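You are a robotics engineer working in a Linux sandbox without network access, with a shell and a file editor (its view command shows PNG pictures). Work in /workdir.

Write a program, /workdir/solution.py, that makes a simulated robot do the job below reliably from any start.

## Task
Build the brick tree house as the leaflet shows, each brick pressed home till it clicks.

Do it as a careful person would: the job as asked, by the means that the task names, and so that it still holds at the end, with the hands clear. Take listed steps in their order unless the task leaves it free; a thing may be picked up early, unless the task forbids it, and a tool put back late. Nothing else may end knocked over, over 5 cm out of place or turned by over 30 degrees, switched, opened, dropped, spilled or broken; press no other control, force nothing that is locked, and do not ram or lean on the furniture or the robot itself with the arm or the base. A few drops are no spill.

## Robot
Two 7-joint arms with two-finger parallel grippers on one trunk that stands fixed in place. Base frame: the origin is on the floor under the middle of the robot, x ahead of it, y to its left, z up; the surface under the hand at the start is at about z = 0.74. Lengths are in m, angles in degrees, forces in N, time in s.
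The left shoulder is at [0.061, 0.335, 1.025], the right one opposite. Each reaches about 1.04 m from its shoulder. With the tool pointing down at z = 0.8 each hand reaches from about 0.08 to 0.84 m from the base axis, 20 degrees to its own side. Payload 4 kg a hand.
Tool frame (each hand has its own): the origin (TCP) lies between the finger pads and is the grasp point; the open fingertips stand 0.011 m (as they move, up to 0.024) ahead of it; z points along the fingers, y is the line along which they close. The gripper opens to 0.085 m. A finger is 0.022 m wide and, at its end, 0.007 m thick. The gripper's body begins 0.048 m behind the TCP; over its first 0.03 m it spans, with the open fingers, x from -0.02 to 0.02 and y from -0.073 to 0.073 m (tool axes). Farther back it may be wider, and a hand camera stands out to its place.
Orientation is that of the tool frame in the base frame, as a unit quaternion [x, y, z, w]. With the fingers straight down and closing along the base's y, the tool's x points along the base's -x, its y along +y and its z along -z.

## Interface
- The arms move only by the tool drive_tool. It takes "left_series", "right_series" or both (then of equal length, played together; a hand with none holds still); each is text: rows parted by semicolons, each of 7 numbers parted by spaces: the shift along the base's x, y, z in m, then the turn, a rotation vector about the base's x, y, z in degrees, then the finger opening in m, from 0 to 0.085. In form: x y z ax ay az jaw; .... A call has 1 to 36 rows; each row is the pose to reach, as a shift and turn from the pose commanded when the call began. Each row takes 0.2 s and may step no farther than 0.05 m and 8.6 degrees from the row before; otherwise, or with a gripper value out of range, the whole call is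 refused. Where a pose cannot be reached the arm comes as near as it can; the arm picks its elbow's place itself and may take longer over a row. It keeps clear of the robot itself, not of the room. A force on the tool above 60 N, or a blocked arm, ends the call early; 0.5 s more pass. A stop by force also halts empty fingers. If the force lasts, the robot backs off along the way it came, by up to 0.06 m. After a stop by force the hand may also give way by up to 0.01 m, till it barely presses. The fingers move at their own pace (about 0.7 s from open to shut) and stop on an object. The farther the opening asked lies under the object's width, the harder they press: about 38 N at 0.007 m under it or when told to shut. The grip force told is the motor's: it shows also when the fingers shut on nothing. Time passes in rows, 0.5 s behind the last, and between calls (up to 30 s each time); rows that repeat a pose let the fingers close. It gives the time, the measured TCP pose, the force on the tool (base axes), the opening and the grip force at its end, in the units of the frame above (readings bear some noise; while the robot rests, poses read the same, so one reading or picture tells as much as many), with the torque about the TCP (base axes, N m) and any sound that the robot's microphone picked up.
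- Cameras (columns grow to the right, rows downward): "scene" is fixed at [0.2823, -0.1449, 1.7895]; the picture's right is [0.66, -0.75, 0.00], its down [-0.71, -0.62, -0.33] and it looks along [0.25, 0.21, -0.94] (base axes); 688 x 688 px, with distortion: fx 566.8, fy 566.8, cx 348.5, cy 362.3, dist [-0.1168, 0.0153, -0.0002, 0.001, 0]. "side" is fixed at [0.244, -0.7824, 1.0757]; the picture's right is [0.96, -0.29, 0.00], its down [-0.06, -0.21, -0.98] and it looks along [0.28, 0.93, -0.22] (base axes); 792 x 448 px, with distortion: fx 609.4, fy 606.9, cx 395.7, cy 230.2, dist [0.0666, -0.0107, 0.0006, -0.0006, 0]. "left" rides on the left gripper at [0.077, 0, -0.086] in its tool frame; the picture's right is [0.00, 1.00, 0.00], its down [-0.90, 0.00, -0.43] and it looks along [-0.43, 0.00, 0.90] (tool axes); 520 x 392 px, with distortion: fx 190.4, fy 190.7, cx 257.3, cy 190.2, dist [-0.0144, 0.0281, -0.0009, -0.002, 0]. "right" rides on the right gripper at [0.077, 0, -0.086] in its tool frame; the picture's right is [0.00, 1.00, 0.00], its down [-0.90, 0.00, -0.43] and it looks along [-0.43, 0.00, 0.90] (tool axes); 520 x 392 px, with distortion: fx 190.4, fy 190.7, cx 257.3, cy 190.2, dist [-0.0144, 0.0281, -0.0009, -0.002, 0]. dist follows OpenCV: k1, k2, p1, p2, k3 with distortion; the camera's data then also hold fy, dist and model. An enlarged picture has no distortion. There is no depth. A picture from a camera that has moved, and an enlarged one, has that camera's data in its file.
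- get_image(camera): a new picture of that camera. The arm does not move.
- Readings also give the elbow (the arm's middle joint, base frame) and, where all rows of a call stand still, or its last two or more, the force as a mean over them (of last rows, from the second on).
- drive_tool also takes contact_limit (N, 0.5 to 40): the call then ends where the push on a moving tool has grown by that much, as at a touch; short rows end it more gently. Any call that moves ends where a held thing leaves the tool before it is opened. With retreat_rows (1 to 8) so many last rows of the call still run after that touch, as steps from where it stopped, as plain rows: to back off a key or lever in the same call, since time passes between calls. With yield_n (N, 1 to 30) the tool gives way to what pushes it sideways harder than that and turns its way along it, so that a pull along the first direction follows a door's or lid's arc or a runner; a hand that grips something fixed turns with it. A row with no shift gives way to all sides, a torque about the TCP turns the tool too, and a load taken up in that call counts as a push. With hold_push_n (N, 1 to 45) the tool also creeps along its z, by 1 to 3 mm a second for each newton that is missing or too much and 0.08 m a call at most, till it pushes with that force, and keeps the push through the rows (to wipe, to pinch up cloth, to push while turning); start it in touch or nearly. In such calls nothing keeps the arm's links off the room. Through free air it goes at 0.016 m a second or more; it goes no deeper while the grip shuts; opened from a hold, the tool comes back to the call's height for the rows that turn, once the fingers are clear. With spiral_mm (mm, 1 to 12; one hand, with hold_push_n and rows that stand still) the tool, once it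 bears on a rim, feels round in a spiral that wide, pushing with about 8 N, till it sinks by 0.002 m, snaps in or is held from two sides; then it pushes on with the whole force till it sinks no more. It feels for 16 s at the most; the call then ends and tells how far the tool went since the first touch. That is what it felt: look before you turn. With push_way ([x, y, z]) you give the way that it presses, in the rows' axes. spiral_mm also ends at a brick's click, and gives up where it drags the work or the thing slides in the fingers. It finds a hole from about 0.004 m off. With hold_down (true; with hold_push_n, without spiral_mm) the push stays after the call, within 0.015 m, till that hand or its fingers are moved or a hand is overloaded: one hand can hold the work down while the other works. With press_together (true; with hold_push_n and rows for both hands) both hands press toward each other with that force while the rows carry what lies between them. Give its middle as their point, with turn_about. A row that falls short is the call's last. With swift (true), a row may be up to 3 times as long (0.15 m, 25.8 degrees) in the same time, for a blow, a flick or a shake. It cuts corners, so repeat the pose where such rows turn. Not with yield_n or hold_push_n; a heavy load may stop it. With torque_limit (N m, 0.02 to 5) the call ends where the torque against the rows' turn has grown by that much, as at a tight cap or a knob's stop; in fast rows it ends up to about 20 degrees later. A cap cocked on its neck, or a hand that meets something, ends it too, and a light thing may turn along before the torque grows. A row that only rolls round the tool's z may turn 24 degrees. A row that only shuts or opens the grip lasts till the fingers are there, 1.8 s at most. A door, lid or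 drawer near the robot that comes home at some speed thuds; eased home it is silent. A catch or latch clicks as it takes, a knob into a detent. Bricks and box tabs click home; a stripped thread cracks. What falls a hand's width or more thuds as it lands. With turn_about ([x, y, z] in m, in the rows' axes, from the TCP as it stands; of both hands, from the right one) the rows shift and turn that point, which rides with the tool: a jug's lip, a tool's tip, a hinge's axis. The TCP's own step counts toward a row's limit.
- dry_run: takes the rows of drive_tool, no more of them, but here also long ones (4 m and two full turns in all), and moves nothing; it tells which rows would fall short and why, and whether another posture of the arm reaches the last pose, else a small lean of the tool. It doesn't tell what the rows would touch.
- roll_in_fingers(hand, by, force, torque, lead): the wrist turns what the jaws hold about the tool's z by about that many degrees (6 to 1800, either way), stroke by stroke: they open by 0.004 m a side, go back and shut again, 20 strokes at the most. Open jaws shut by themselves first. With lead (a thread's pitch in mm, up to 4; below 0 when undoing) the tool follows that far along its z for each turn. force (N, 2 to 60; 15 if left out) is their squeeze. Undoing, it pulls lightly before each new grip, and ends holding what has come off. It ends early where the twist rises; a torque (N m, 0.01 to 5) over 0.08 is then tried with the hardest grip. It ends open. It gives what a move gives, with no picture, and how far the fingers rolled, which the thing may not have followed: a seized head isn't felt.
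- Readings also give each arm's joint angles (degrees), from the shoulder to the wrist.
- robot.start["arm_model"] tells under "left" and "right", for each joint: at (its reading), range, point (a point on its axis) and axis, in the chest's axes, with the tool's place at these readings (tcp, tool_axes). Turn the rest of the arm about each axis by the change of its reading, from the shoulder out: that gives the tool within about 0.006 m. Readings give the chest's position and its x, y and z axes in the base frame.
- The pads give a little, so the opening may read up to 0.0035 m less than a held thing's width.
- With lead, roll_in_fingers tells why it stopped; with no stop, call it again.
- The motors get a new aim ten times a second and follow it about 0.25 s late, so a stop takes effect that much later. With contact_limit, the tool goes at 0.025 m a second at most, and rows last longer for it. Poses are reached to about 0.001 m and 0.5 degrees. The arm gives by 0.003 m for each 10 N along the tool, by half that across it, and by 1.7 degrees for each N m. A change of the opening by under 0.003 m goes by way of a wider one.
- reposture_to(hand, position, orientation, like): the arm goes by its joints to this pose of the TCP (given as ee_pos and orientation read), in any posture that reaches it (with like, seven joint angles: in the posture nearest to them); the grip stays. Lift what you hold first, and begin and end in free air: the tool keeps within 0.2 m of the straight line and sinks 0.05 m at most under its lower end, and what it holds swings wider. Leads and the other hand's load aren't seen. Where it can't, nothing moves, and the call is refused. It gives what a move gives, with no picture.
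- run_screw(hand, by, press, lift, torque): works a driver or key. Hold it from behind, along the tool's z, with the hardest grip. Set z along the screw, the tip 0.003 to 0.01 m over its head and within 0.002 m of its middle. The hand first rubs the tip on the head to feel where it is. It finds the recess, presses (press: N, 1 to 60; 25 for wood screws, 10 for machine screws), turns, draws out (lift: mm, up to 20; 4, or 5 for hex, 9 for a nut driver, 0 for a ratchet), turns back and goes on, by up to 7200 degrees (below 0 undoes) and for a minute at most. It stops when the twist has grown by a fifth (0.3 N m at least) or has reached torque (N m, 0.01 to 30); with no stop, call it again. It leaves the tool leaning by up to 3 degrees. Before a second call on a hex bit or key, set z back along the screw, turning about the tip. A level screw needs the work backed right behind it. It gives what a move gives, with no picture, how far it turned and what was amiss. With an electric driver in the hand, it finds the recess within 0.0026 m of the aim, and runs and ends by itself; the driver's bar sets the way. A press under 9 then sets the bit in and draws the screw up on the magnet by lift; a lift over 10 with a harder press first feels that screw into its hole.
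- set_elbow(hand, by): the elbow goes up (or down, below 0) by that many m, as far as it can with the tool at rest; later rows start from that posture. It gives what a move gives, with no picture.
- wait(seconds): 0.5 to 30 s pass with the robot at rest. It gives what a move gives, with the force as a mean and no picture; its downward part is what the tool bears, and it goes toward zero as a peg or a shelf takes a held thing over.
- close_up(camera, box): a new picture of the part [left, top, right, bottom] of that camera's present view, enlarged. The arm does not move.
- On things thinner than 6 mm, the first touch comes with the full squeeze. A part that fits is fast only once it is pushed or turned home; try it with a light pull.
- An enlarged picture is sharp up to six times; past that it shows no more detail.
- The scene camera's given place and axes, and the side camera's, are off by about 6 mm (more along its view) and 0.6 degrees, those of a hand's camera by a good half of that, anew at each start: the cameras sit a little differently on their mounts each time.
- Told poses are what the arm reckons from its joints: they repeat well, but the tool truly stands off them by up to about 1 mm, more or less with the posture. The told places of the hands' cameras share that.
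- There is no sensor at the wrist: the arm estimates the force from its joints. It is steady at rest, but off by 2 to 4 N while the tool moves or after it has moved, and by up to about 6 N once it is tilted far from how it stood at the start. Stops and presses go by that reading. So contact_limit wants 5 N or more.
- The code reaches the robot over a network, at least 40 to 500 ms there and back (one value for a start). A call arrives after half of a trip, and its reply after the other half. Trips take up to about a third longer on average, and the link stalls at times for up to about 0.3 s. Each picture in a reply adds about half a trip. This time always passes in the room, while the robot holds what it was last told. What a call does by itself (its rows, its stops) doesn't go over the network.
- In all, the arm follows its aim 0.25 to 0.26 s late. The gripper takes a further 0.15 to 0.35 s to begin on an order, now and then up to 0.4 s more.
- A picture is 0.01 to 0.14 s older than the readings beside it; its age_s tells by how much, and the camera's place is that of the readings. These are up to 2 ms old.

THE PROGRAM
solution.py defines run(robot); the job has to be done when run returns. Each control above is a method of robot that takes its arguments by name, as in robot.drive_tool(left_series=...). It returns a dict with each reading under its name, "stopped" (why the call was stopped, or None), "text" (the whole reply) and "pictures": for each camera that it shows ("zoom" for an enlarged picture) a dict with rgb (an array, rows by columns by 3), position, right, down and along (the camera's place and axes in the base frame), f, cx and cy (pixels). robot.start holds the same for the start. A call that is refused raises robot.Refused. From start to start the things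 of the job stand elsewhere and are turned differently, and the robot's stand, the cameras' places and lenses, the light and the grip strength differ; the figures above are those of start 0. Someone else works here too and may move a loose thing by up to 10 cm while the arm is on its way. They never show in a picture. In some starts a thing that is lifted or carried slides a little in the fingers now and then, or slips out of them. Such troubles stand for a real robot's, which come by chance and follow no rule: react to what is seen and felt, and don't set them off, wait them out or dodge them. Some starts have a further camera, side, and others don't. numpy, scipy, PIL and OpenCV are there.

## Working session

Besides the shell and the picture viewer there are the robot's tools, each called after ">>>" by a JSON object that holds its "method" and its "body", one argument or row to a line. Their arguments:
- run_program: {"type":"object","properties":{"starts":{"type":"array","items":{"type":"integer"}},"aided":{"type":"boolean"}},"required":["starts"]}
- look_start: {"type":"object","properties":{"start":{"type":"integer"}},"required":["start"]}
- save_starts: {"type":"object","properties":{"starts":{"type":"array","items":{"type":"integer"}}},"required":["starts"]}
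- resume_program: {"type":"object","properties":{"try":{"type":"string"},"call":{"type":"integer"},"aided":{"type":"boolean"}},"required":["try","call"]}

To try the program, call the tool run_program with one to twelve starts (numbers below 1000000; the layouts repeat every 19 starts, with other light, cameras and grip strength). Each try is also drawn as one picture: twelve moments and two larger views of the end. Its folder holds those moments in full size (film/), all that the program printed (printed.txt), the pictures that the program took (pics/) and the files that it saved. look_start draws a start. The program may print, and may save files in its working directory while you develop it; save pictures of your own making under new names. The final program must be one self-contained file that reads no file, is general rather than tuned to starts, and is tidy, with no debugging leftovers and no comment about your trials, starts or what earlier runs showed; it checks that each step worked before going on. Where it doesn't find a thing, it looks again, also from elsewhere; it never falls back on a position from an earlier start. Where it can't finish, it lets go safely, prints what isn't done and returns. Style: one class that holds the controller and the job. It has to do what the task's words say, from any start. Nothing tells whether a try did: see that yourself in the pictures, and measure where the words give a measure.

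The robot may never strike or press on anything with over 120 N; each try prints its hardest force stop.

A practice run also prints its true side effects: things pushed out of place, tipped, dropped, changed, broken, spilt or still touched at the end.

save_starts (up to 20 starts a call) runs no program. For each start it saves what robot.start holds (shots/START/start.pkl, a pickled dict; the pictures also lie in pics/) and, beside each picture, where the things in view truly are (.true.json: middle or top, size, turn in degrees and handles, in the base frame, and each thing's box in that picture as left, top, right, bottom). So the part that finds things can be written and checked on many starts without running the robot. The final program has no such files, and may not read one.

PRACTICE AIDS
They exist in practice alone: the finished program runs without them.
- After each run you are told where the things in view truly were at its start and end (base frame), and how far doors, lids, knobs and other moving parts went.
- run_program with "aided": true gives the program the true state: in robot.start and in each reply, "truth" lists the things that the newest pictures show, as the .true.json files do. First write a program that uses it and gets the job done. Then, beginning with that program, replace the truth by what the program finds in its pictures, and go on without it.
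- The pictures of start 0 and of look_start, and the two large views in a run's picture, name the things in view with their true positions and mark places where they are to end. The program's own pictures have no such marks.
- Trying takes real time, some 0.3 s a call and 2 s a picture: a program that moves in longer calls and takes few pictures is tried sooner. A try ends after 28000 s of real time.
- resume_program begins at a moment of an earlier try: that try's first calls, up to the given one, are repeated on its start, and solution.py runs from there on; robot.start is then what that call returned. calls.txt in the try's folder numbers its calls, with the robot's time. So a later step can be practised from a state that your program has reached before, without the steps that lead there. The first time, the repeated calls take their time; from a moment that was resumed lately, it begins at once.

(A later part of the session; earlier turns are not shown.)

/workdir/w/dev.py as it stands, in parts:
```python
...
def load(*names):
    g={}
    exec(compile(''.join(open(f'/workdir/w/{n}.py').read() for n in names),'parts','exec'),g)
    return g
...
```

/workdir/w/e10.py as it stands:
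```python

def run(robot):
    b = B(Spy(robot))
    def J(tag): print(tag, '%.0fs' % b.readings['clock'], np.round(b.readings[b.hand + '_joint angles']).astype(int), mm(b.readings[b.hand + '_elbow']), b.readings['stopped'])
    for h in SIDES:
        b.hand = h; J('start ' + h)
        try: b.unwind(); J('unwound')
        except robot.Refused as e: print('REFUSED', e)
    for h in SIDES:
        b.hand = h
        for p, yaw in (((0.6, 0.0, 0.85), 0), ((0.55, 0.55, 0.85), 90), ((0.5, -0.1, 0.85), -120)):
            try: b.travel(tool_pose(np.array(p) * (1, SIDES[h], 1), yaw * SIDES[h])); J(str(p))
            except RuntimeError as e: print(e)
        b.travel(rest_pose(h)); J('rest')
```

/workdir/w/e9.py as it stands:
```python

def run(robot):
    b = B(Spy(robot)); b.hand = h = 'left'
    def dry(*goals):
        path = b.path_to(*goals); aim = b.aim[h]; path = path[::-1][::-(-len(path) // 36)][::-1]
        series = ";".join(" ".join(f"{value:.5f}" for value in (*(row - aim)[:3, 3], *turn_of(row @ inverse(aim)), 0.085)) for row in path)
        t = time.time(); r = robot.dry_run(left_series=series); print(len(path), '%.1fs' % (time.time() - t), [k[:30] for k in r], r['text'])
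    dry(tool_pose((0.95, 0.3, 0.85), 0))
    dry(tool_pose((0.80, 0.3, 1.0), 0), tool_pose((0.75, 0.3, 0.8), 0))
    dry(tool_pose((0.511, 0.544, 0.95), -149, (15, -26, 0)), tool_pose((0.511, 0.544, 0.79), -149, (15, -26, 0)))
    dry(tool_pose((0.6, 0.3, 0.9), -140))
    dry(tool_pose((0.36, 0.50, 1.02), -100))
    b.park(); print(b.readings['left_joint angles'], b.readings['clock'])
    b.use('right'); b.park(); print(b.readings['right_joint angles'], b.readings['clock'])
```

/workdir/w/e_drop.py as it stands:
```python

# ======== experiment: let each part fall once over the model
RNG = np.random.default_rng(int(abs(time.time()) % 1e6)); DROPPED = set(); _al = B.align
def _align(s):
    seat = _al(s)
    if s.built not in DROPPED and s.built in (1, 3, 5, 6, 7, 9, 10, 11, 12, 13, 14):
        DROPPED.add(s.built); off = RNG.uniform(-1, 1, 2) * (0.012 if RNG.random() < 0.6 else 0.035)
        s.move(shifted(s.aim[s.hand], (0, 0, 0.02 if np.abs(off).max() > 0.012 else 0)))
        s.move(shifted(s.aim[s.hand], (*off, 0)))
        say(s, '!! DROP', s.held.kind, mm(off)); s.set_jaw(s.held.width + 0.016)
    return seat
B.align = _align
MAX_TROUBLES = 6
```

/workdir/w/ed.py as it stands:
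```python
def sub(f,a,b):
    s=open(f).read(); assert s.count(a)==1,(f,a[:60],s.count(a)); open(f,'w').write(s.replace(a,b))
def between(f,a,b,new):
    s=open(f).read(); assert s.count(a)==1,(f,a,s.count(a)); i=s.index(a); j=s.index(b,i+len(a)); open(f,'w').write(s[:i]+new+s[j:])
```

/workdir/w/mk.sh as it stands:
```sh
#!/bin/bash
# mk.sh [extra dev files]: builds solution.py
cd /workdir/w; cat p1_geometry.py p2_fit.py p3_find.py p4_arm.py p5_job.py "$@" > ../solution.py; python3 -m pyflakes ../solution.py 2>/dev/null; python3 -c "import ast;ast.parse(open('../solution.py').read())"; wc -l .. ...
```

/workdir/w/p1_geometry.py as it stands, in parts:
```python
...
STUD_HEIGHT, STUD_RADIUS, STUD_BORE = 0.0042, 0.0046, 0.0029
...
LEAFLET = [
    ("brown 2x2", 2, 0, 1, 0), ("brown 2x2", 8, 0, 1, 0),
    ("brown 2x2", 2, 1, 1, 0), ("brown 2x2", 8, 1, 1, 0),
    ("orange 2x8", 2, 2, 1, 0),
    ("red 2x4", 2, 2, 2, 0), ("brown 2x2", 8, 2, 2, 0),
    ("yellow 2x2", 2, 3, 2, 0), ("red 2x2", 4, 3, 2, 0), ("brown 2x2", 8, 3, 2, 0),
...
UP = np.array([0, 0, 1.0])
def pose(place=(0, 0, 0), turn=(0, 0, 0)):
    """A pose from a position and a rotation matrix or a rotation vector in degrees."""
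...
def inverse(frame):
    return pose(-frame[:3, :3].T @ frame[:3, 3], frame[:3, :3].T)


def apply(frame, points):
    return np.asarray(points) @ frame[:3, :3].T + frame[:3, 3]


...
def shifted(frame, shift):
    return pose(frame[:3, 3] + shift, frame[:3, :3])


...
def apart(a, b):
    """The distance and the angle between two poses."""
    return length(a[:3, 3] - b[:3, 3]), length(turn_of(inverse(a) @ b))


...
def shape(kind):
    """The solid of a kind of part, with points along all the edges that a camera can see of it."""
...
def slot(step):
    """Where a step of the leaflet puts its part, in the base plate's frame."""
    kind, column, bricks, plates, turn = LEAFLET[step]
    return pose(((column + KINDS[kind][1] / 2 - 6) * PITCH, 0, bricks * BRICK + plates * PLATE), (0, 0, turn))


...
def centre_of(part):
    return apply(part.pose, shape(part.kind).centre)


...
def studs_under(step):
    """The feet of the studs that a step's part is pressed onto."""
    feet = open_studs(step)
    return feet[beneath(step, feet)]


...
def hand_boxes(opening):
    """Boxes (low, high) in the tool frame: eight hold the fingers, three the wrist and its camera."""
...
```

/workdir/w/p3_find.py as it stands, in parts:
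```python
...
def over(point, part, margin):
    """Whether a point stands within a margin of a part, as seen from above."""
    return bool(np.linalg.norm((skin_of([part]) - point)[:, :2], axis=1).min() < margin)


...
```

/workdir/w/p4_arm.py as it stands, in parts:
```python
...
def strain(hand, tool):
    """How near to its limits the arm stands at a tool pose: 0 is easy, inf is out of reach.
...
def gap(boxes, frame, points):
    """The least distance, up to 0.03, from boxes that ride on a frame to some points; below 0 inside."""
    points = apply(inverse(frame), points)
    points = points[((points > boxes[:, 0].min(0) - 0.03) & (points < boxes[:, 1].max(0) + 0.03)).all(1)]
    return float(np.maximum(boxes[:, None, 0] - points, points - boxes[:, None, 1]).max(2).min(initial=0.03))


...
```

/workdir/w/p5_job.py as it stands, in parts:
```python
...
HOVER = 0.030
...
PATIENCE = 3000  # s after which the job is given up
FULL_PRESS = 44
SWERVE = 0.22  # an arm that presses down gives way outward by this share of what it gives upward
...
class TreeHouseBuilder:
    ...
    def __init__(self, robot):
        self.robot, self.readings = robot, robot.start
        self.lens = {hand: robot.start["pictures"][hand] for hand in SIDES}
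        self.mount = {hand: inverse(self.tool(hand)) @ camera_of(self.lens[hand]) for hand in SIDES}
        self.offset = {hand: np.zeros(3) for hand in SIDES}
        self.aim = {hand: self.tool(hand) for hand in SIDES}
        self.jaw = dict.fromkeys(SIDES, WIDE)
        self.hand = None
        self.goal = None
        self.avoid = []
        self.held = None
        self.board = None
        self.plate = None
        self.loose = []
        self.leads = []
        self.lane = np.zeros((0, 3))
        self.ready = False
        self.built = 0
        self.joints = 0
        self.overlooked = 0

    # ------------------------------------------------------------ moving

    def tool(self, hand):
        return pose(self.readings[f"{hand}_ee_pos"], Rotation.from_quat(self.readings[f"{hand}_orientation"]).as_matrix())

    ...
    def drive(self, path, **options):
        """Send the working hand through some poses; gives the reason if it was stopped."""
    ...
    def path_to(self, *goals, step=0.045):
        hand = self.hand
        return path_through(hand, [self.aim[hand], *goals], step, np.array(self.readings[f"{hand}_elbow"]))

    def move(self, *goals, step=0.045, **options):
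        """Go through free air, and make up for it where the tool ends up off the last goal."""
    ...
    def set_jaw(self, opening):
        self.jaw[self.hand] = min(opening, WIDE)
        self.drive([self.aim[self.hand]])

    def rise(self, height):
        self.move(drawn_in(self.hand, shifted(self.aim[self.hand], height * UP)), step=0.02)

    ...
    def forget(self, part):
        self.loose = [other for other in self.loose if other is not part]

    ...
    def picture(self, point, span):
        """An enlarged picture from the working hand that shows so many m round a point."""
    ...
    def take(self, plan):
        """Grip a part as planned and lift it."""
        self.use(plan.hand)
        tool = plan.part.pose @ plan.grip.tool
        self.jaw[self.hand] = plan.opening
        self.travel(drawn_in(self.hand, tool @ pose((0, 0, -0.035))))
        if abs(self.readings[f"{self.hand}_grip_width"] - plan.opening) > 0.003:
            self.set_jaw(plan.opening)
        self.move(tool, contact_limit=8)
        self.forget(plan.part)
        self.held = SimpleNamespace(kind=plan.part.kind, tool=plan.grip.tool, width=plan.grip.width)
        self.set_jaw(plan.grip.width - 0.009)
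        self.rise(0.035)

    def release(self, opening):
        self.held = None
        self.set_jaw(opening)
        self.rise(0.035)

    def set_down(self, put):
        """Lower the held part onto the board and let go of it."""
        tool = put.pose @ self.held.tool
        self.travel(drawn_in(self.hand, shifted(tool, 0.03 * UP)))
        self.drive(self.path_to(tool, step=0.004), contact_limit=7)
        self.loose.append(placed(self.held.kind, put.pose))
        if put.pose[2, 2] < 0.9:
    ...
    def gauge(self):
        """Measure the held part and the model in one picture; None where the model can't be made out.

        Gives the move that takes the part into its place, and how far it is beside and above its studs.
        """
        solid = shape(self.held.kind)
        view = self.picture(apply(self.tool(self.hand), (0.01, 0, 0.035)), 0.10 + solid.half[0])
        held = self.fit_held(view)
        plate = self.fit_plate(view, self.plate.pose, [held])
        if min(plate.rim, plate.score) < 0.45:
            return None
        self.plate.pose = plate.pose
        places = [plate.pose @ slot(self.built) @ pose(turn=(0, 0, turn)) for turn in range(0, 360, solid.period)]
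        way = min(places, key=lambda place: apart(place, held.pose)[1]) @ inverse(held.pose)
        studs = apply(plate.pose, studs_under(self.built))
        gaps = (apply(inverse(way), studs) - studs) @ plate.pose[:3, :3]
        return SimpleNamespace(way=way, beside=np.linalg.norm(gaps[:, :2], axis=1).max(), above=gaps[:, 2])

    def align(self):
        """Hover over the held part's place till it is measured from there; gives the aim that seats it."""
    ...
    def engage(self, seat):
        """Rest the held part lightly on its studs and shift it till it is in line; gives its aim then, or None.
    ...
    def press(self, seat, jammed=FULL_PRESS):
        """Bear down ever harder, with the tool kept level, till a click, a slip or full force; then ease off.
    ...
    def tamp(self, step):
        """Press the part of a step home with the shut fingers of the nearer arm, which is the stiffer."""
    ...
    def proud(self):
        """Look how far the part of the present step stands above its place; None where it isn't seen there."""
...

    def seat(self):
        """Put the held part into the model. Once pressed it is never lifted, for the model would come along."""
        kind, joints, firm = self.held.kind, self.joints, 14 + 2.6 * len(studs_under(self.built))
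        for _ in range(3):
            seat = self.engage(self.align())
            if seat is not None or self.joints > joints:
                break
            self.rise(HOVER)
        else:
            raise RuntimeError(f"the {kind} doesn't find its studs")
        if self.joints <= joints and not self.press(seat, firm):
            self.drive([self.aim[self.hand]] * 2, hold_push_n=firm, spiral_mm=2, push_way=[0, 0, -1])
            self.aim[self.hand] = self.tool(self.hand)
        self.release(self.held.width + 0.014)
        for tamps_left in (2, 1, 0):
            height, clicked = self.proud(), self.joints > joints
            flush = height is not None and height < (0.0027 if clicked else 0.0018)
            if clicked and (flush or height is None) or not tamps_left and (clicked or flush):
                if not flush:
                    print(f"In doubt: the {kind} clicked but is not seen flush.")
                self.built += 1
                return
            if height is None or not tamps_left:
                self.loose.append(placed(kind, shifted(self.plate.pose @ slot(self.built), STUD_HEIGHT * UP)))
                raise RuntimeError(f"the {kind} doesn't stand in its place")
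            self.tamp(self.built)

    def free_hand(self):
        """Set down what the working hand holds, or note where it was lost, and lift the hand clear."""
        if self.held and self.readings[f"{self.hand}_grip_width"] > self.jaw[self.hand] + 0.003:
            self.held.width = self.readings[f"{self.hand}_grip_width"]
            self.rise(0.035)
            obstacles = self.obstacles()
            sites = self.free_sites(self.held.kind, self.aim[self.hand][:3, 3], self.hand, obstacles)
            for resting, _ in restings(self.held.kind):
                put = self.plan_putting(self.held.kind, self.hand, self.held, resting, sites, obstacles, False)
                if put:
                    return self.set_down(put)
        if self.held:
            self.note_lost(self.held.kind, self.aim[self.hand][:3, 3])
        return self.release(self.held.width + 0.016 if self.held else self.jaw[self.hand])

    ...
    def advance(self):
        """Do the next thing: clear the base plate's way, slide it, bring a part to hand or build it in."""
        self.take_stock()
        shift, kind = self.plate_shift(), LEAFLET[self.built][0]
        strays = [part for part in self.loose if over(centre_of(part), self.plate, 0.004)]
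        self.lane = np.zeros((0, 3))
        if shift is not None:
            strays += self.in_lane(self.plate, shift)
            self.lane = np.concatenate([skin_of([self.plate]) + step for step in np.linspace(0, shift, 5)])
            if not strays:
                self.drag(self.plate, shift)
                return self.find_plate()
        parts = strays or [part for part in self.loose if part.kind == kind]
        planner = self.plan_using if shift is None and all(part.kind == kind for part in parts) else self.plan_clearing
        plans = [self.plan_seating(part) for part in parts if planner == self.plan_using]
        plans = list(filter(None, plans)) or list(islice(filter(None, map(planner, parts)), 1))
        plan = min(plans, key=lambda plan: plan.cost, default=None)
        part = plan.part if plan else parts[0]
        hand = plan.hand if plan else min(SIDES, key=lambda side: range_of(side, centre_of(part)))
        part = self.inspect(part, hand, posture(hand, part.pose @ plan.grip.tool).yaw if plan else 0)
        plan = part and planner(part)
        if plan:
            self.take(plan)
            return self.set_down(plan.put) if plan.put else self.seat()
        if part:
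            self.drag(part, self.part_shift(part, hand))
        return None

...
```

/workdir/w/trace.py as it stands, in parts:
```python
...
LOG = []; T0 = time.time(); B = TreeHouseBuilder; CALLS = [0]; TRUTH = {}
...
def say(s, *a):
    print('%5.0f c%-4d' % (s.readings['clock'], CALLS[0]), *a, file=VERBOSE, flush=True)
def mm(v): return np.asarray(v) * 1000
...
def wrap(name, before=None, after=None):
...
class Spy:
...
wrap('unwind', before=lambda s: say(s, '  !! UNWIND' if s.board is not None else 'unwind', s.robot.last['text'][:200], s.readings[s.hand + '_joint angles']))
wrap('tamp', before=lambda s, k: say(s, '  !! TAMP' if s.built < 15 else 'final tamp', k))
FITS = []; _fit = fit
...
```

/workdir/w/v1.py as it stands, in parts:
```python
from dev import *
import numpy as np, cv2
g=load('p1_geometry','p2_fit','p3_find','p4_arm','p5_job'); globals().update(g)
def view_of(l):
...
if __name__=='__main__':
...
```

```bash
cd /workdir/w; cat v3.py; python3 v3.py 034_start749859 25 26 27 28 29 32; grep -n "def outline_guesses" -A48 p3_find.py; grep -n "def evidence_for" -A22 p*.py
```

```text
# v3.py run idx...: pictures with the fitted held part and model drawn in
from v1 import *
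L=pickle.load(open('../runs/%s/log.pkl'%sys.argv[1],'rb')); ims=[]
for i in map(int,sys.argv[2:]):
    l=L[i]; v=view_of(l); n=L[min(i+1,len(L)-1)]
    items=[]; bl=[]
    if l['held']:
        h=l['held']; f=fit(v,[(h['kind'],np.eye(4))],l['tool']@inverse(h['tool']),(0.005,0.002,0.005,1,8,1),COARSE+FINE[-2:],(),0.003)
        items.append(([(h['kind'],np.eye(4))],f.pose)); bl=solids_of([placed(h['kind'],f.pose)])
    if l['plate'] is not None:
        b=l['built']+(l['tag']=='proud')
        p=fit(v,assembly(b),l['plate'],(0.004,0.004,0.003,0.3,0.3,3),COARSE+FINE[-2:],bl,0.004); items.append((assembly(b),p.pose,bl))
    im=draw(g,v,items,k=1.5); cv2.putText(im,'%d %s'%(i,l['tag']),(5,20),0,0.7,(0,0,255),2); ims.append(im)
while len(ims)%2: ims.append(ims[0]*0)
cv2.imwrite('m1.png',np.vstack([np.hstack(ims[i:i+2]) for i in range(0,len(ims),2)]))
116:def outline_guesses(view, kind, evidence, pixel):
117-    """For each way of lying, the poses whose outlines best cover a patch of colour near a pixel."""
118-    solid = shape(kind)
119-    shrink = min(1.0, 700 / pixels_per_metre(view, unproject(view, pixel, BOARD)))
120-    border = round(2.4 * solid.half[0] * 700) + 12
121-    small = cv2.resize(evidence, None, fx=shrink, fy=shrink, interpolation=cv2.INTER_AREA)
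122-    small = cv2.copyMakeBorder(small, *[2 * border] * 4, cv2.BORDER_CONSTANT, value=0)
123-    middle = np.round(pixel.clip(0, view.size - 1) * shrink).astype(int) + 2 * border
124-    window = small[middle[1] - border:middle[1] + border + 1, middle[0] - border:middle[0] + border + 1]
125-    guesses = []
126-    for family in resting_turns(kind):
127-        ranked = []
128-        for turn in family:
129-            points = apply(turn, solid.outline - solid.centre)
130-            height = BOARD - 0.003 - points[:, 2].min()
131-            outline = (project(view, points + unproject(view, pixel, height)) - pixel) * shrink
132-            half = min(int(np.abs(outline).max()) + 5, border)
133-            inside, around = np.zeros((2, 2 * half + 1, 2 * half + 1), np.uint8)
134-            hull = cv2.convexHull(((outline + half) * 16).astype(np.int32))
135-            cv2.polylines(around, [hull], True, 1, 7, shift=4)
136-            cv2.fillConvexPoly(inside, hull, 1, shift=4)
137-            template = np.where(inside, 1, -1.0 * around).astype(np.float32)
138-            _, value, _, at = cv2.minMaxLoc(cv2.matchTemplate(window, template, cv2.TM_CCORR))
139-            spot = (middle - border + at + half + 0.5 - 2 * border) / shrink - 0.5
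140-            ranked.append((value / np.abs(template).sum(),
141-                           shifted(turn, unproject(view, spot, height) - apply(turn, solid.centre))))
142-        ranked.sort(key=lambda entry: -entry[0])
143-        guesses += ranked[:2 + len(family) // 15]
144-    return [(value, kind, frame) for value, frame in guesses]
145-
146-
147-def solids_of(parts):
148-    return [(shape(part.kind).planes, part.pose, 0.0003) for part in parts]
149-
150-
151-def share_seen(view, kind, frame, blockers):
152-    """How much of a part's upper outline lies open to the camera."""
153-    points = apply(frame, shape(kind).outline)
154-    points = points[points[:, 2] >= min(points[:, 2].min() + 0.003, points[:, 2].max())]
155-    seen = in_picture(view, project(view, points))
156-    seen[seen] = ~view.hidden[tuple(project(view, points[seen]).astype(int).T[::-1])]
157-    for planes, place, shrink in blockers:
158-        seen &= ~behind_solid(apply(inverse(place), view.camera[:3, 3]), apply(inverse(place), points), planes, shrink)
159-    return float(seen.mean())
160-
161-
162-def share_coloured(view, part):
163-    """How much of a part's outline is filled with its colour."""
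164-    solid = shape(part.kind)
p3_find.py:108:def evidence_for(view, colour, covered):
p3_find.py-109-    """1 where a picture has a colour, -1 where it has not and 0 where other things cover it."""
p3_find.py-110-    mask = cv2.morphologyEx((view.masks[colour] & ~covered).astype(np.uint8), cv2.MORPH_OPEN, np.ones((2, 2)))
p3_find.py-111-    mask = cv2.morphologyEx(mask, cv2.MORPH_CLOSE, np.ones((7, 7)))
p3_find.py-112-    others = np.any([mask for name, mask in view.masks.items() if name != colour], 0)
p3_find.py-113-    return np.where(mask, 1, np.where(covered | others, 0, -1)).astype(np.float32)
p3_find.py-114-
p3_find.py-115-
p3_find.py-116-def outline_guesses(view, kind, evidence, pixel):
p3_find.py-117-    """For each way of lying, the poses whose outlines best cover a patch of colour near a pixel."""
p3_find.py-118-    solid = shape(kind)
p3_find.py-119-    shrink = min(1.0, 700 / pixels_per_metre(view, unproject(view, pixel, BOARD)))
p3_find.py-120-    border = round(2.4 * solid.half[0] * 700) + 12
p3_find.py-121-    small = cv2.resize(evidence, None, fx=shrink, fy=shrink, interpolation=cv2.INTER_AREA)
p3_find.py-122-    small = cv2.copyMakeBorder(small, *[2 * border] * 4, cv2.BORDER_CONSTANT, value=0)
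p3_find.py-123-    middle = np.round(pixel.clip(0, view.size - 1) * shrink).astype(int) + 2 * border
p3_find.py-124-    window = small[middle[1] - border:middle[1] + border + 1, middle[0] - border:middle[0] + border + 1]
p3_find.py-125-    guesses = []
p3_find.py-126-    for family in resting_turns(kind):
p3_find.py-127-        ranked = []
p3_find.py-128-        for turn in family:
p3_find.py-129-            points = apply(turn, solid.outline - solid.centre)
p3_find.py-130-            height = BOARD - 0.003 - points[:, 2].min()
```

View /workdir/w/m1.png

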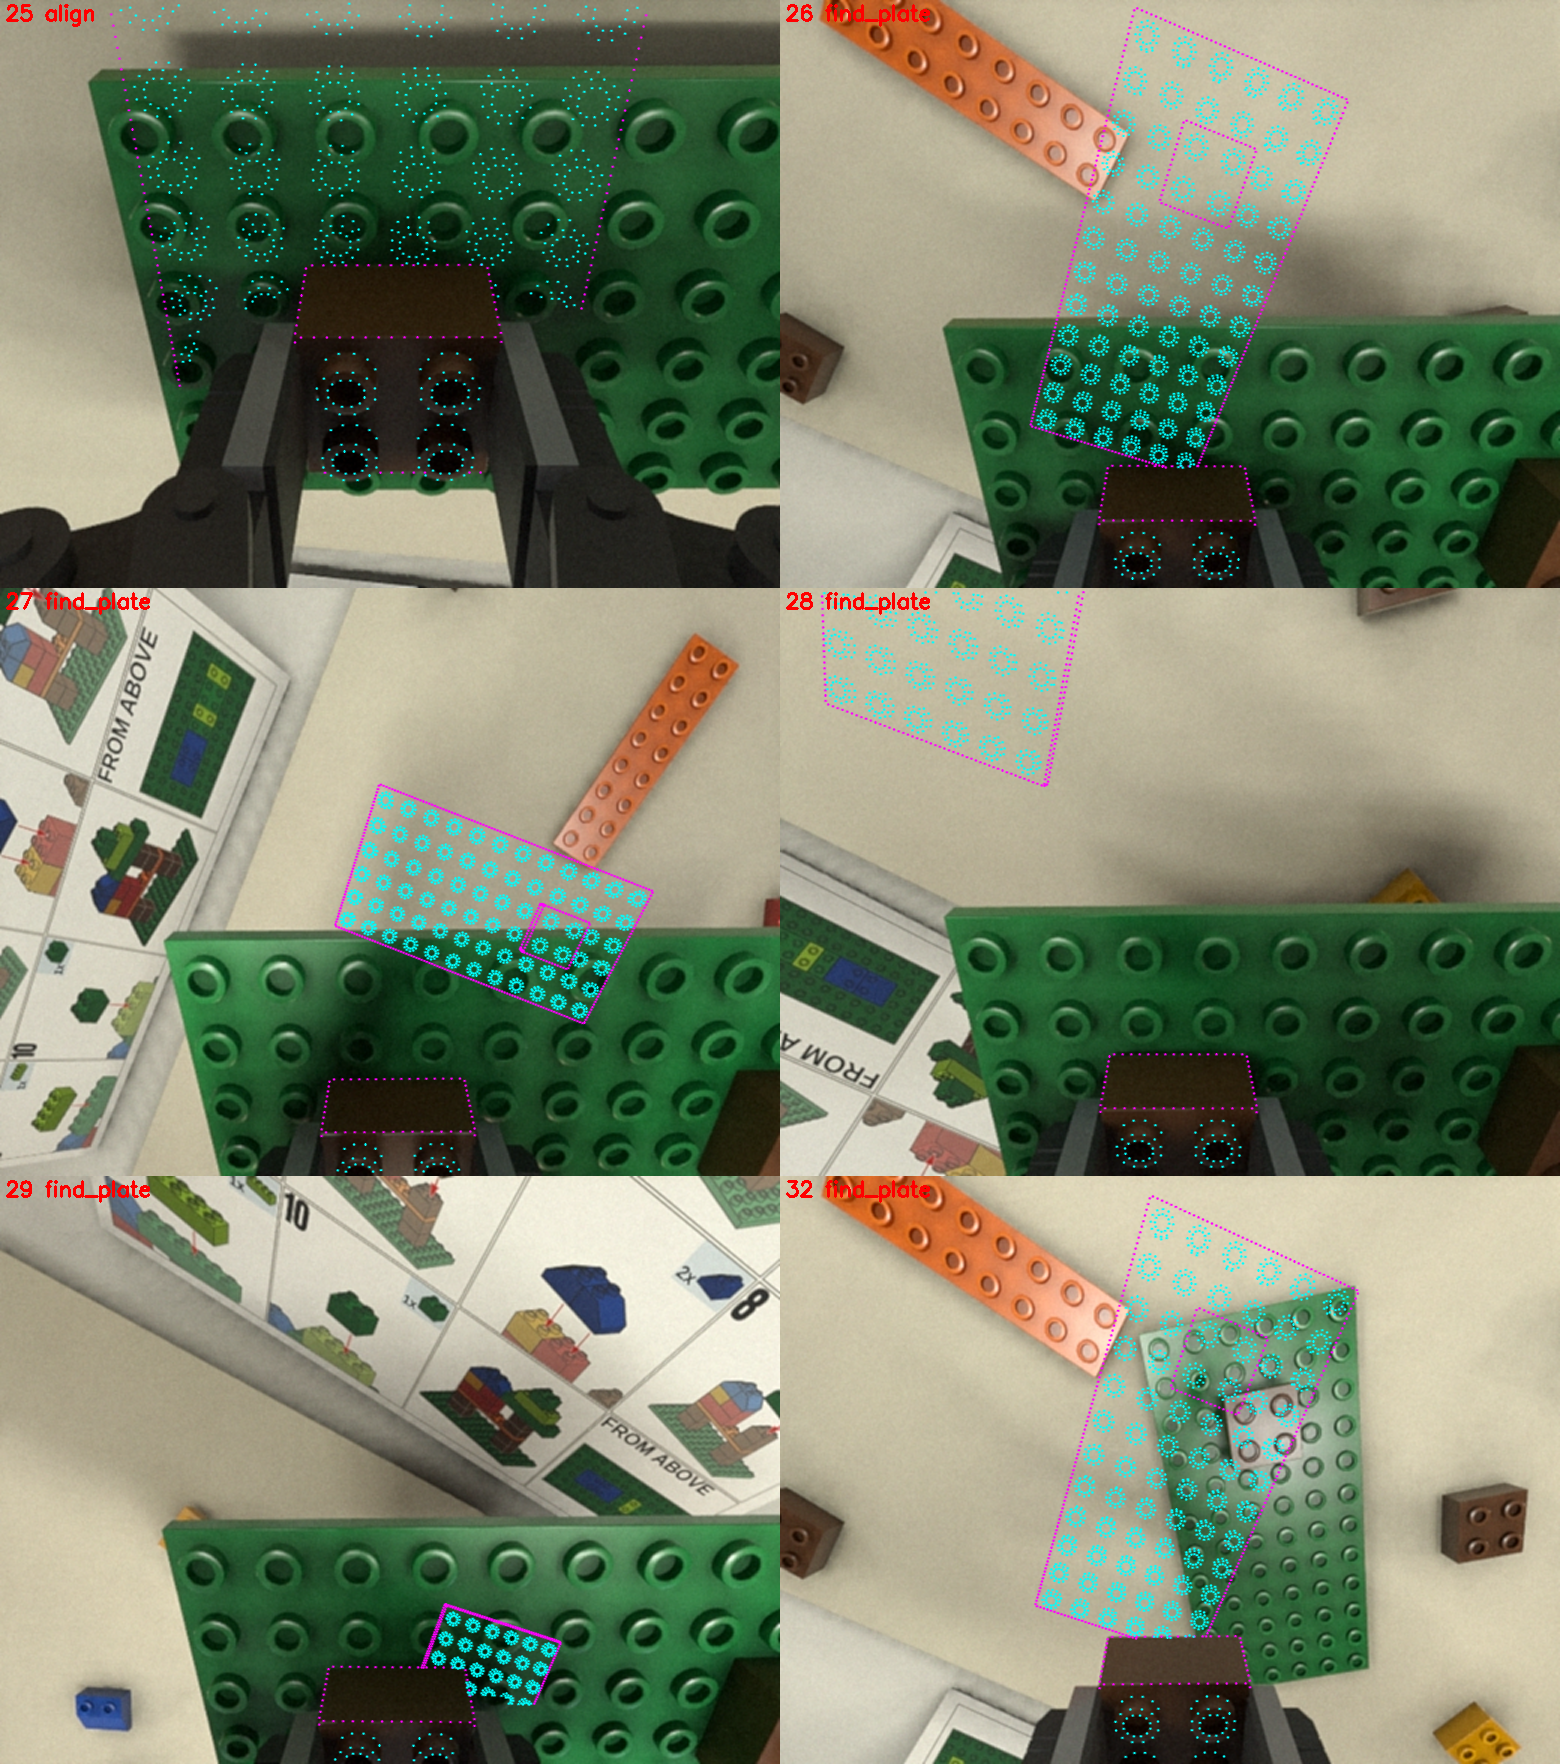

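```bash
cd /workdir/runs; sed -n 115,134p 034_start749859/calls.txt; cd ../w; cat > e15.py <<'E'

def run(robot):
    R = robot.start
    b = B.__new__(B); b.robot = Spy(robot); b.readings = R; b.hand = 'left'; b.held = None; b.joints = 0; b.built = 1
    b.aim = {'left': b.tool('left')}; b.jaw = {'left': R['left_grip_width'] - 0.009}
    def truth(tag):
        r = robot.get_image(camera='left')
        t = [x for x in r['truth'] if 'base plate' in x['name'] or ('brown' in x['name'] and abs(x['middle'][1] - 0.232) < 0.03)]
        print(tag, 'tcp', mm(b.tool('left')[:3, 3]), 'F', b.readings['left_force'], 'T', b.readings['left_wrist_torque'], b.readings.get('heard'), b.readings['stopped'], [(x['name'][:7], mm(x['middle']).tolist()) for x in t])
    truth('start'); tool = b.aim['left']
    for angle in (5, 10, 15, 20):
        b.drive(b.path_to(tool @ pose((0, 0, 0.022)) @ pose(turn=(angle, 0, 0)) @ pose((0, 0, -0.022)))); truth(angle)
    for k in range(3):
        b.drive(b.path_to(shifted(b.aim['left'], 0.01 * UP))); truth('up')
E
./mk.sh trace.py e15.py; python3 -c "
import json;print(json.load(open('/workdir/shots/1000/pics/000_left.true.json'))[:1])" 2>&1 | cut -c1-400; ls /workdir/shots | head -3
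```

```text
115 182.7 s drive_tool
116 182.8 s close_up
117 185.2 s drive_tool
118 186.4 s drive_tool
119 187.6 s drive_tool
120 187.7 s dry_run
121 190.8 s drive_tool
122 190.9 s close_up
123 195.0 s dry_run
124 196.6 s drive_tool
125 196.7 s close_up
126 197.6 s dry_run
127 199.2 s drive_tool
128 201.4 s drive_tool
129 202.6 s drive_tool
130 203.8 s drive_tool
131 203.9 s dry_run
132 207.4 s drive_tool
133 207.5 s close_up
134 208.2 s dry_run
1896 ../solution.py
Traceback (most recent call last):
  File "<string>", line 2, in <module>
    import json;print(json.load(open('/workdir/shots/1000/pics/000_left.true.json'))[:1])
                      ~~~~~~~~~~~~~~~~~~~~~~~~~~~~~~~~~~~~~~~~~~~~~~~~~~~~~~~~~~~~~~^^^^
KeyError: slice(None, 1, None)
0
1
10
```

```bash
cd /workdir/w; python3 -c "
import json;d=json.load(open('/workdir/shots/1000/pics/000_left.true.json'));print(str(d)[:700])"; grep -n "truth" e9.py e10.py e_drop.py | head -5 | cut -c1-250
```

```text
{'time_s': 0.0, 'things': [{'name': 'green base plate', 'centre': [0.843, 0.024, 0.755], 'size': [0.192, 0.096, 0.011], 'yaw': -137.0, 'tilt': 6, 'foot_top_z': [0.74, 0.771], 'box': [135, 267, 218, 302]}, {'name': 'brown two-by-two brick', 'centre': [0.469, 0.312, 0.758], 'size': [0.032, 0.032, 0.023], 'yaw': -126.0, 'tilt': 18, 'foot_top_z': [0.74, 0.776], 'box': [289, 119, 315, 146]}, {'name': 'brown two-by-two brick', 'centre': [0.664, 0.574, 0.763], 'size': [0.032, 0.032, 0.023], 'yaw': -114.0, 'tilt': 0, 'foot_top_z': [0.751, 0.774], 'box': [398, 213, 426, 234]}, {'name': 'brown two-by-two brick', 'centre': [0.704, 0.063, 0.763], 'size': [0.032, 0.032, 0.023], 'yaw': 126.0, 'tilt': 0, '
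```

```bash
cd /workdir/w; sed -i "s/x\['middle'\]/x['centre']/g; s/mm(x\['centre'\]).tolist())/mm(x['centre']).tolist(), x.get('tilt'))/; s/for x in r\['truth'\] if/for x in (r['truth']['things'] if isinstance(r['truth'], dict) else r['truth']) if/" e15.py; ./mk.sh trace.py e15.py
```

```text
1896 ../solution.py
```

>>> {"method": "resume_program", "body": {
  "try": "034_start749859",
  "call": 129,
  "aided": true
}}

```text
start 749859: the program ran to its end; ended at 210 s after 15 calls; force stops 0; side effects: treehouse is still touched; picture: runs/035_start749859/film.png
truly, at the start (base frame, m): green base plate middle [0.724, 0.251, 0.756], turned 8.0 degrees; brown two-by-two brick middle [0.454, 0.305, 0.757], turned -124.0 degrees; brown two-by-two brick middle [0.557, 0.648, 0.763], turned 5.0 degrees; brown two-by-two brick middle [0.784, 0.057, 0.763], turned 83.0 degrees; brown two-by-two brick middle [0.651, 0.56, 0.763], turned 177.0 degrees; orange two-by-eight building plate middle [0.626, 0.101, 0.756], turned 86.0 degrees; red two-by-four brick middle [0.507, 0.004, 0.763], turned 132.0 degrees; brown two-by-two brick middle [0.559, 0.223, 0.763], turned 122.0 degrees; yellow two-by-two brick middle [0.717, 0.454, 0.763], turned 77.0 degrees; red two-by-two brick middle [0.487, 0.133, 0.763], turned 35.0 degrees; brown two-by-two brick middle [0.546, 0.307, 0.763], turned 46.0 degrees; blue two-by-two sloped brick middle [0.57, 0.467, 0.763], turned -159.0 degrees; blue two-by-two sloped brick middle [0.554, -0.089, 0.763], turned -64.0 degrees; green two-by-six brick middle [0.513, 0.398, 0.763], turned 101.0 degrees; light green two-by-four brick middle [0.627, -0.157, 0.763], turned -10.0 degrees; green two-by-two brick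 middle [0.783, -0.077, 0.763], turned 27.0 degrees
truly, at the end (base frame, m): green base plate middle [0.658, 0.226, 0.756], turned 6.0 degrees; brown two-by-two brick middle [0.453, 0.305, 0.757], turned -124.0 degrees; brown two-by-two brick middle [0.557, 0.648, 0.763], turned 5.0 degrees; brown two-by-two brick middle [0.784, 0.057, 0.763], turned 83.0 degrees; brown two-by-two brick middle [0.61, 0.221, 0.769], turned -174.0 degrees; orange two-by-eight building plate middle [0.626, 0.101, 0.756], turned 86.0 degrees; red two-by-four brick middle [0.507, 0.004, 0.763], turned 132.0 degrees; brown two-by-two brick middle [0.614, 0.365, 0.763], turned 130.0 degrees; yellow two-by-two brick middle [0.717, 0.454, 0.763], turned 77.0 degrees; red two-by-two brick middle [0.487, 0.133, 0.763], turned 35.0 degrees; brown two-by-two brick middle [0.702, 0.231, 0.801], turned 95.0 degrees; blue two-by-two sloped brick middle [0.57, 0.467, 0.763], turned -159.0 degrees; blue two-by-two sloped brick middle [0.554, -0.089, 0.763], turned -64.0 degrees; green two-by-six brick middle [0.513, 0.398, 0.763], turned 101.0 degrees; light green two-by-four brick middle [0.627, -0.157, 0.763], turned -10.0 degrees; green two-by-two brick middle [0.783, -0.077, 0.763], turned 27.0 degrees
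start tcp [703.5 229.3 793.4] F [-1.3, 0.2, 1.0] T [0.02, -0.24, 0.1] None None [('green b', [655.0, 225.0, 756.0], 0), ('brown t', [608.0, 218.0, 769.0], 0), ('brown t', [703.0, 232.0, 772.0], 1)]
5 tcp [702.  228.4 793.3] F [1.3, -0.4, 1.7] T [0.09, 0.22, 0.06] None None [('green b', [656.0, 225.0, 756.0], 0), ('brown t', [609.0, 218.0, 769.0], 0), ('brown t', [703.0, 231.0, 772.0], 5)]
10 tcp [700.6 228.3 793.4] F [1.6, 0.3, 3.1] T [-0.02, 0.28, 0.06] None None [('green b', [657.0, 225.0, 756.0], 0), ('brown t', [610.0, 219.0, 769.0], 0), ('brown t', [703.0, 231.0, 772.0], 10)]
15 tcp [698.  227.8 793.7] F [0.0, 0.6, 4.1] T [0.1, 0.34, 0.19] None None [('green b', [658.0, 225.0, 756.0], 0), ('brown t', [610.0, 219.0, 769.0], 0), ('brown t', [702.0, 231.0, 773.0], 15)]
20 tcp [696.  227.7 793.9] F [0.3, 0.9, 4.4] T [-0.14, 0.24, -0.04] None None [('green b', [659.0, 226.0, 756.0], 0), ('brown t', [611.0, 221.0, 769.0], 0), ('brown t', [702.0, 231.0, 774.0], 19)]
up tcp [695.6 228.3 801.7] F [0.3, 0.6, -0.2] T [-0.12, 0.07, -0.02] None None [('green b', [658.0, 226.0, 756.0], 0), ('brown t', [610.0, 221.0, 769.0], 0), ('brown t', [702.0, 231.0, 781.0], 19)]
up tcp [695.9 228.1 811.6] F [1.2, 0.9, -0.5] T [-0.15, 0.15, -0.05] None None [('green b', [658.0, 226.0, 756.0], 0), ('brown t', [610.0, 221.0, 769.0], 0), ('brown t', [702.0, 231.0, 791.0], 19)]
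up tcp [695.8 227.7 821.8] F [0.2, 0.7, -0.9] T [-0.1, -0.01, -0.04] None None [('green b', [658.0, 226.0, 756.0], 0), ('brown t', [610.0, 221.0, 769.0], 0), ('brown t', [702.0, 231.0, 801.0], 19)]
```

```bash
cd /workdir/w; sed -n 180,220p p1_geometry.py; grep -n "def over" -A8 p*.py; grep -n "def lies_flat" -A5 p*.py; grep -n "period" p*.py
```

```text
def placed(kind, frame):
    return SimpleNamespace(kind=kind, pose=frame, merit=0.6)


def lowest(kind, frame):
    return float(apply(frame, shape(kind).outline)[:, 2].min())


def centre_of(part):
    return apply(part.pose, shape(part.kind).centre)


def skin_of(parts):
    """Points all over the boxes round some parts."""
    return np.concatenate([np.zeros((0, 3))] + [apply(part.pose, shape(part.kind).skin) for part in parts])


def assembly(steps):
    """The base plate and the parts of so many steps, as (kind, pose in the base plate's frame)."""
    return [("base plate", np.eye(4))] + [(LEAFLET[i][0], slot(i)) for i in range(steps)]


def open_studs(steps):
    """The feet of the studs that are still bare after so many steps, in the base plate's frame."""
    feet = np.concatenate([apply(place, [(*stud, shape(kind).height) for stud in shape(kind).studs])
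                           for kind, place in assembly(steps)])
    for step in range(steps):
        feet = feet[~beneath(step, feet)]
    return feet


def beneath(step, feet):
    return (np.abs(apply(inverse(slot(step)), feet)) < (*shape(LEAFLET[step][0]).half[:2], 0.001)).all(1)


@lru_cache(None)
def studs_under(step):
    """The feet of the studs that a step's part is pressed onto."""
    feet = open_studs(step)
    return feet[beneath(step, feet)]

p3_find.py:286:def over(point, part, margin):
p3_find.py-287-    """Whether a point stands within a margin of a part, as seen from above."""
p3_find.py-288-    return bool(np.linalg.norm((skin_of([part]) - point)[:, :2], axis=1).min() < margin)
p3_find.py-289-
p3_find.py-290-
p3_find.py-291-def same_place(a, b):
p3_find.py-292-    return (abs(lowest(a.kind, a.pose) - lowest(b.kind, b.pose)) < 0.018
p3_find.py-293-            and (over(centre_of(a), b, 0.008) or over(centre_of(b), a, 0.008)))
p3_find.py:282:def lies_flat(part):
p3_find.py-283-    return np.abs(part.pose[2, :3]).max() > np.cos(np.radians(1.5))
p3_find.py-284-
p3_find.py-285-
p3_find.py-286-def over(point, part, margin):
p3_find.py-287-    """Whether a point stands within a margin of a part, as seen from above."""
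p1_geometry.py:167:        period=360 if sloped else 90 if columns == rows else 180,
p3_find.py:89:    families = [spun((0, 0, 0), solid.period)]
p3_find.py:92:    families.append(spun((0, 142 if solid.sloped else 180, 0), solid.period))
p3_find.py:94:        tips = [(90, 0, 0)] + [(0, -90, 0)] * (solid.period != 90) + [(-90, 0, 0)] * solid.sloped
p3_find.py:98:                     for way in np.radians(np.arange(0, 360, 45)) for turn in spun((0, 0, 0), solid.period, 1.4)])
p4_arm.py:144:        awkward = axis == 2 or axis == 0 and solid.period != 90
p5_job.py:413:        for turn in range(0, 360, shape(LEAFLET[step][0]).period):
p5_job.py:653:        places = [plate.pose @ slot(self.built) @ pose(turn=(0, 0, turn)) for turn in range(0, 360, solid.period)]
```

```bash
cd /workdir/w; grep -n "def slot" -B2 -A8 p1_geometry.py; cat > _e.py <<'E'
from ed import *
sub('p1_geometry.py','''def placed(kind, frame):''','''def homes(step, plate):
    """The poses in which a step's part is in its place: several, where it looks the same when turned."""
    return [plate @ slot(step) @ pose(turn=(0, 0, turn)) for turn in range(0, 360, shape(LEAFLET[step][0]).period)]


def placed(kind, frame):''')
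f='p5_job.py'
sub(f,'FULL_PRESS = 44','FULL_PRESS = 40')
sub(f,'''        for turn in range(0, 360, shape(LEAFLET[step][0]).period):
            tool = plate @ slot(step) @ pose(turn=(0, 0, turn)) @ grip.tool
''','''        for home in homes(step, plate):
            tool = home @ grip.tool
''')
sub(f,'''        places = [plate.pose @ slot(self.built) @ pose(turn=(0, 0, turn)) for turn in range(0, 360, solid.period)]
        way = min(places, key=lambda place: apart(place, held.pose)[1]) @ inverse(held.pose)
''','''        way = min(homes(self.built, plate.pose), key=lambda home: apart(home, held.pose)[1]) @ inverse(held.pose)
''')
sub(f,'''        solid = shape(self.held.kind)
        view = self.picture(apply(self.tool(self.hand), (0.01, 0, 0.035)), 0.10 + solid.half[0])
''','''        view = self.picture(apply(self.tool(self.hand), (0.01, 0, 0.035)), 0.10 + shape(self.held.kind).half[0])
''')
sub(f,'''        self.joints = 0
''','''        self.joints = 0
        self.joints_before = 0
        self.unsettled = False
''')
sub(f,'''        self.set_jaw(plan.grip.width - 0.009)
        self.rise(0.035)
''','''        self.set_jaw(plan.grip.width - 0.009)
        self.unsettled = False
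        if plan.part.pose[2, 2] > 0.97 and over(centre_of(plan.part), self.plate, 0.004):
            self.pry(plan.part)
        self.rise(0.035)

    def pry(self, part):
        """Tip a gripped part off the model's studs. Wedged on them, it would lift the whole model."""
        tool, obstacles, boxes = self.aim[self.hand], self.obstacles(), hand_boxes(self.held.width)
        pivot = pose(centre_of(part), tool[:3, :3])
        ways = [pivot @ pose(turn=(angle, 0, 0)) @ inverse(pivot) @ tool for angle in (15, -15)]
        tipped = min(ways, key=lambda way: strain(self.hand, way) - 200 * gap(boxes, shifted(way, 0.01 * UP), obstacles))
        self.drive(self.path_to(tipped) + [tipped], contact_limit=25)
''')
a=open(f).read()
i=a.index('    def seat(self):'); j=a.index('    def free_hand(self):')
a=a[:i]+'''    def seat(self):
        """Put the held part into the model. Once pressed it is never lifted, for the model would come along."""
        firm = 14 + 2.6 * len(studs_under(self.built))
        for _ in range(3):
            seat = self.engage(self.align())
            if seat is not None or self.clicked():
                break
            self.rise(HOVER)
        else:
            raise RuntimeError(f"the {self.held.kind} doesn't find its studs")
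        if not self.clicked() and not self.press(seat, firm):
            self.drive([self.aim[self.hand]] * 2, hold_push_n=firm, spiral_mm=2, push_way=[0, 0, -1])
            self.aim[self.hand] = self.tool(self.hand)
        self.release(self.held.width + 0.014)
        self.settle()

    def clicked(self):
        return self.joints > self.joints_before

    def settle(self):
        """See that the part at the present step's place has clicked and sits flush, and tamp it till it does."""
        kind, self.unsettled = LEAFLET[self.built][0], True
        for tamps_left in (2, 1, 0):
            height, clicked = self.proud(), self.clicked()
            flush = height is not None and height < (0.0027 if clicked else 0.0018)
            if clicked and (flush or height is None) or not tamps_left and (clicked or flush):
                if not flush:
                    print(f"In doubt: the {kind} clicked but is not seen flush.")
                self.built, self.joints_before, self.unsettled = self.built + 1, self.joints, False
                return
            if height is None or not tamps_left:
                self.loose.append(placed(kind, shifted(self.plate.pose @ slot(self.built), STUD_HEIGHT * UP)))
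                raise RuntimeError(f"the {kind} doesn't stand in its place")
            self.tamp(self.built)

'''+a[j:]
open(f,'w').write(a)
sub(f,'''        plan = part and planner(part)
''','''        if part and part.kind == kind and not self.unsettled and any(
                np.less(apart(part.pose, home), (0.007, 6)).all() for home in homes(self.built, self.plate.pose)):
            self.forget(part)
            return self.settle()
        plan = part and planner(part)
''')
sub('trace.py',"wrap('tamp', before","wrap('pry', before=lambda s, p: say(s, '  !! PRY'), after=lambda s, r, c, p: say(s, '  !! pried', s.readings[s.hand + '_force'], s.readings['stopped'], s.readings.get('heard')))\nwrap('settle', before=lambda s: say(s, '  !! SETTLE in place') if s.held is None and 'inspect' == LOG[-1]['tag'] else 0)\nwrap('tamp', before")
E
python3 _e.py; rm _e.py; ./mk.sh trace.py; cat e_drop.py
```

```text
172-
173-
174:def slot(step):
175-    """Where a step of the leaflet puts its part, in the base plate's frame."""
176-    kind, column, bricks, plates, turn = LEAFLET[step]
177-    return pose(((column + KINDS[kind][1] / 2 - 6) * PITCH, 0, bricks * BRICK + plates * PLATE), (0, 0, turn))
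178-
179-
180-def placed(kind, frame):
181-    return SimpleNamespace(kind=kind, pose=frame, merit=0.6)
182-
1912 ../solution.py

# ======== experiment: let each part fall once over the model
RNG = np.random.default_rng(int(abs(time.time()) % 1e6)); DROPPED = set(); _al = B.align
def _align(s):
    seat = _al(s)
    if s.built not in DROPPED and s.built in (1, 3, 5, 6, 7, 9, 10, 11, 12, 13, 14):
        DROPPED.add(s.built); off = RNG.uniform(-1, 1, 2) * (0.012 if RNG.random() < 0.6 else 0.035)
        s.move(shifted(s.aim[s.hand], (0, 0, 0.02 if np.abs(off).max() > 0.012 else 0)))
        s.move(shifted(s.aim[s.hand], (*off, 0)))
        say(s, '!! DROP', s.held.kind, mm(off)); s.set_jaw(s.held.width + 0.016)
    return seat
B.align = _align
MAX_TROUBLES = 6
```

```bash
cd /workdir/w; sed -i 's/self\.unsettled/self.settle_tried/g' p5_job.py; cat > e_drop2.py <<'E'

# ======== experiment: let each part slip once just over its place
RNG = np.random.default_rng(int(abs(time.time()) % 1e6)); DROPPED = set(); _al = B.align
def _align(s):
    seat = _al(s)
    if s.built not in DROPPED:
        DROPPED.add(s.built); off = RNG.uniform(-1, 1, 2) * RNG.choice([0.0005, 0.0015, 0.003]); h = RNG.uniform(0.008, 0.025)
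        s.move(shifted(seat, (*off, 0.028))); s.move(shifted(seat, (*off, h)))
        say(s, '!! DROP', s.built, s.held.kind, mm(off), mm(h)); held, s.held = s.held, None
        s.set_jaw(held.width + 0.008); s.set_jaw(held.width - 0.009)
        s.drive(s.path_to(shifted(seat, (*off, 0.004)), step=0.005), contact_limit=8)
        s.held = held; s.drive([s.aim[s.hand]])
    return seat
B.align = _align
MAX_TROUBLES = 6; LIMIT = 6000
E
./mk.sh trace.py e_drop2.py
```

```text
1927 ../solution.py
```

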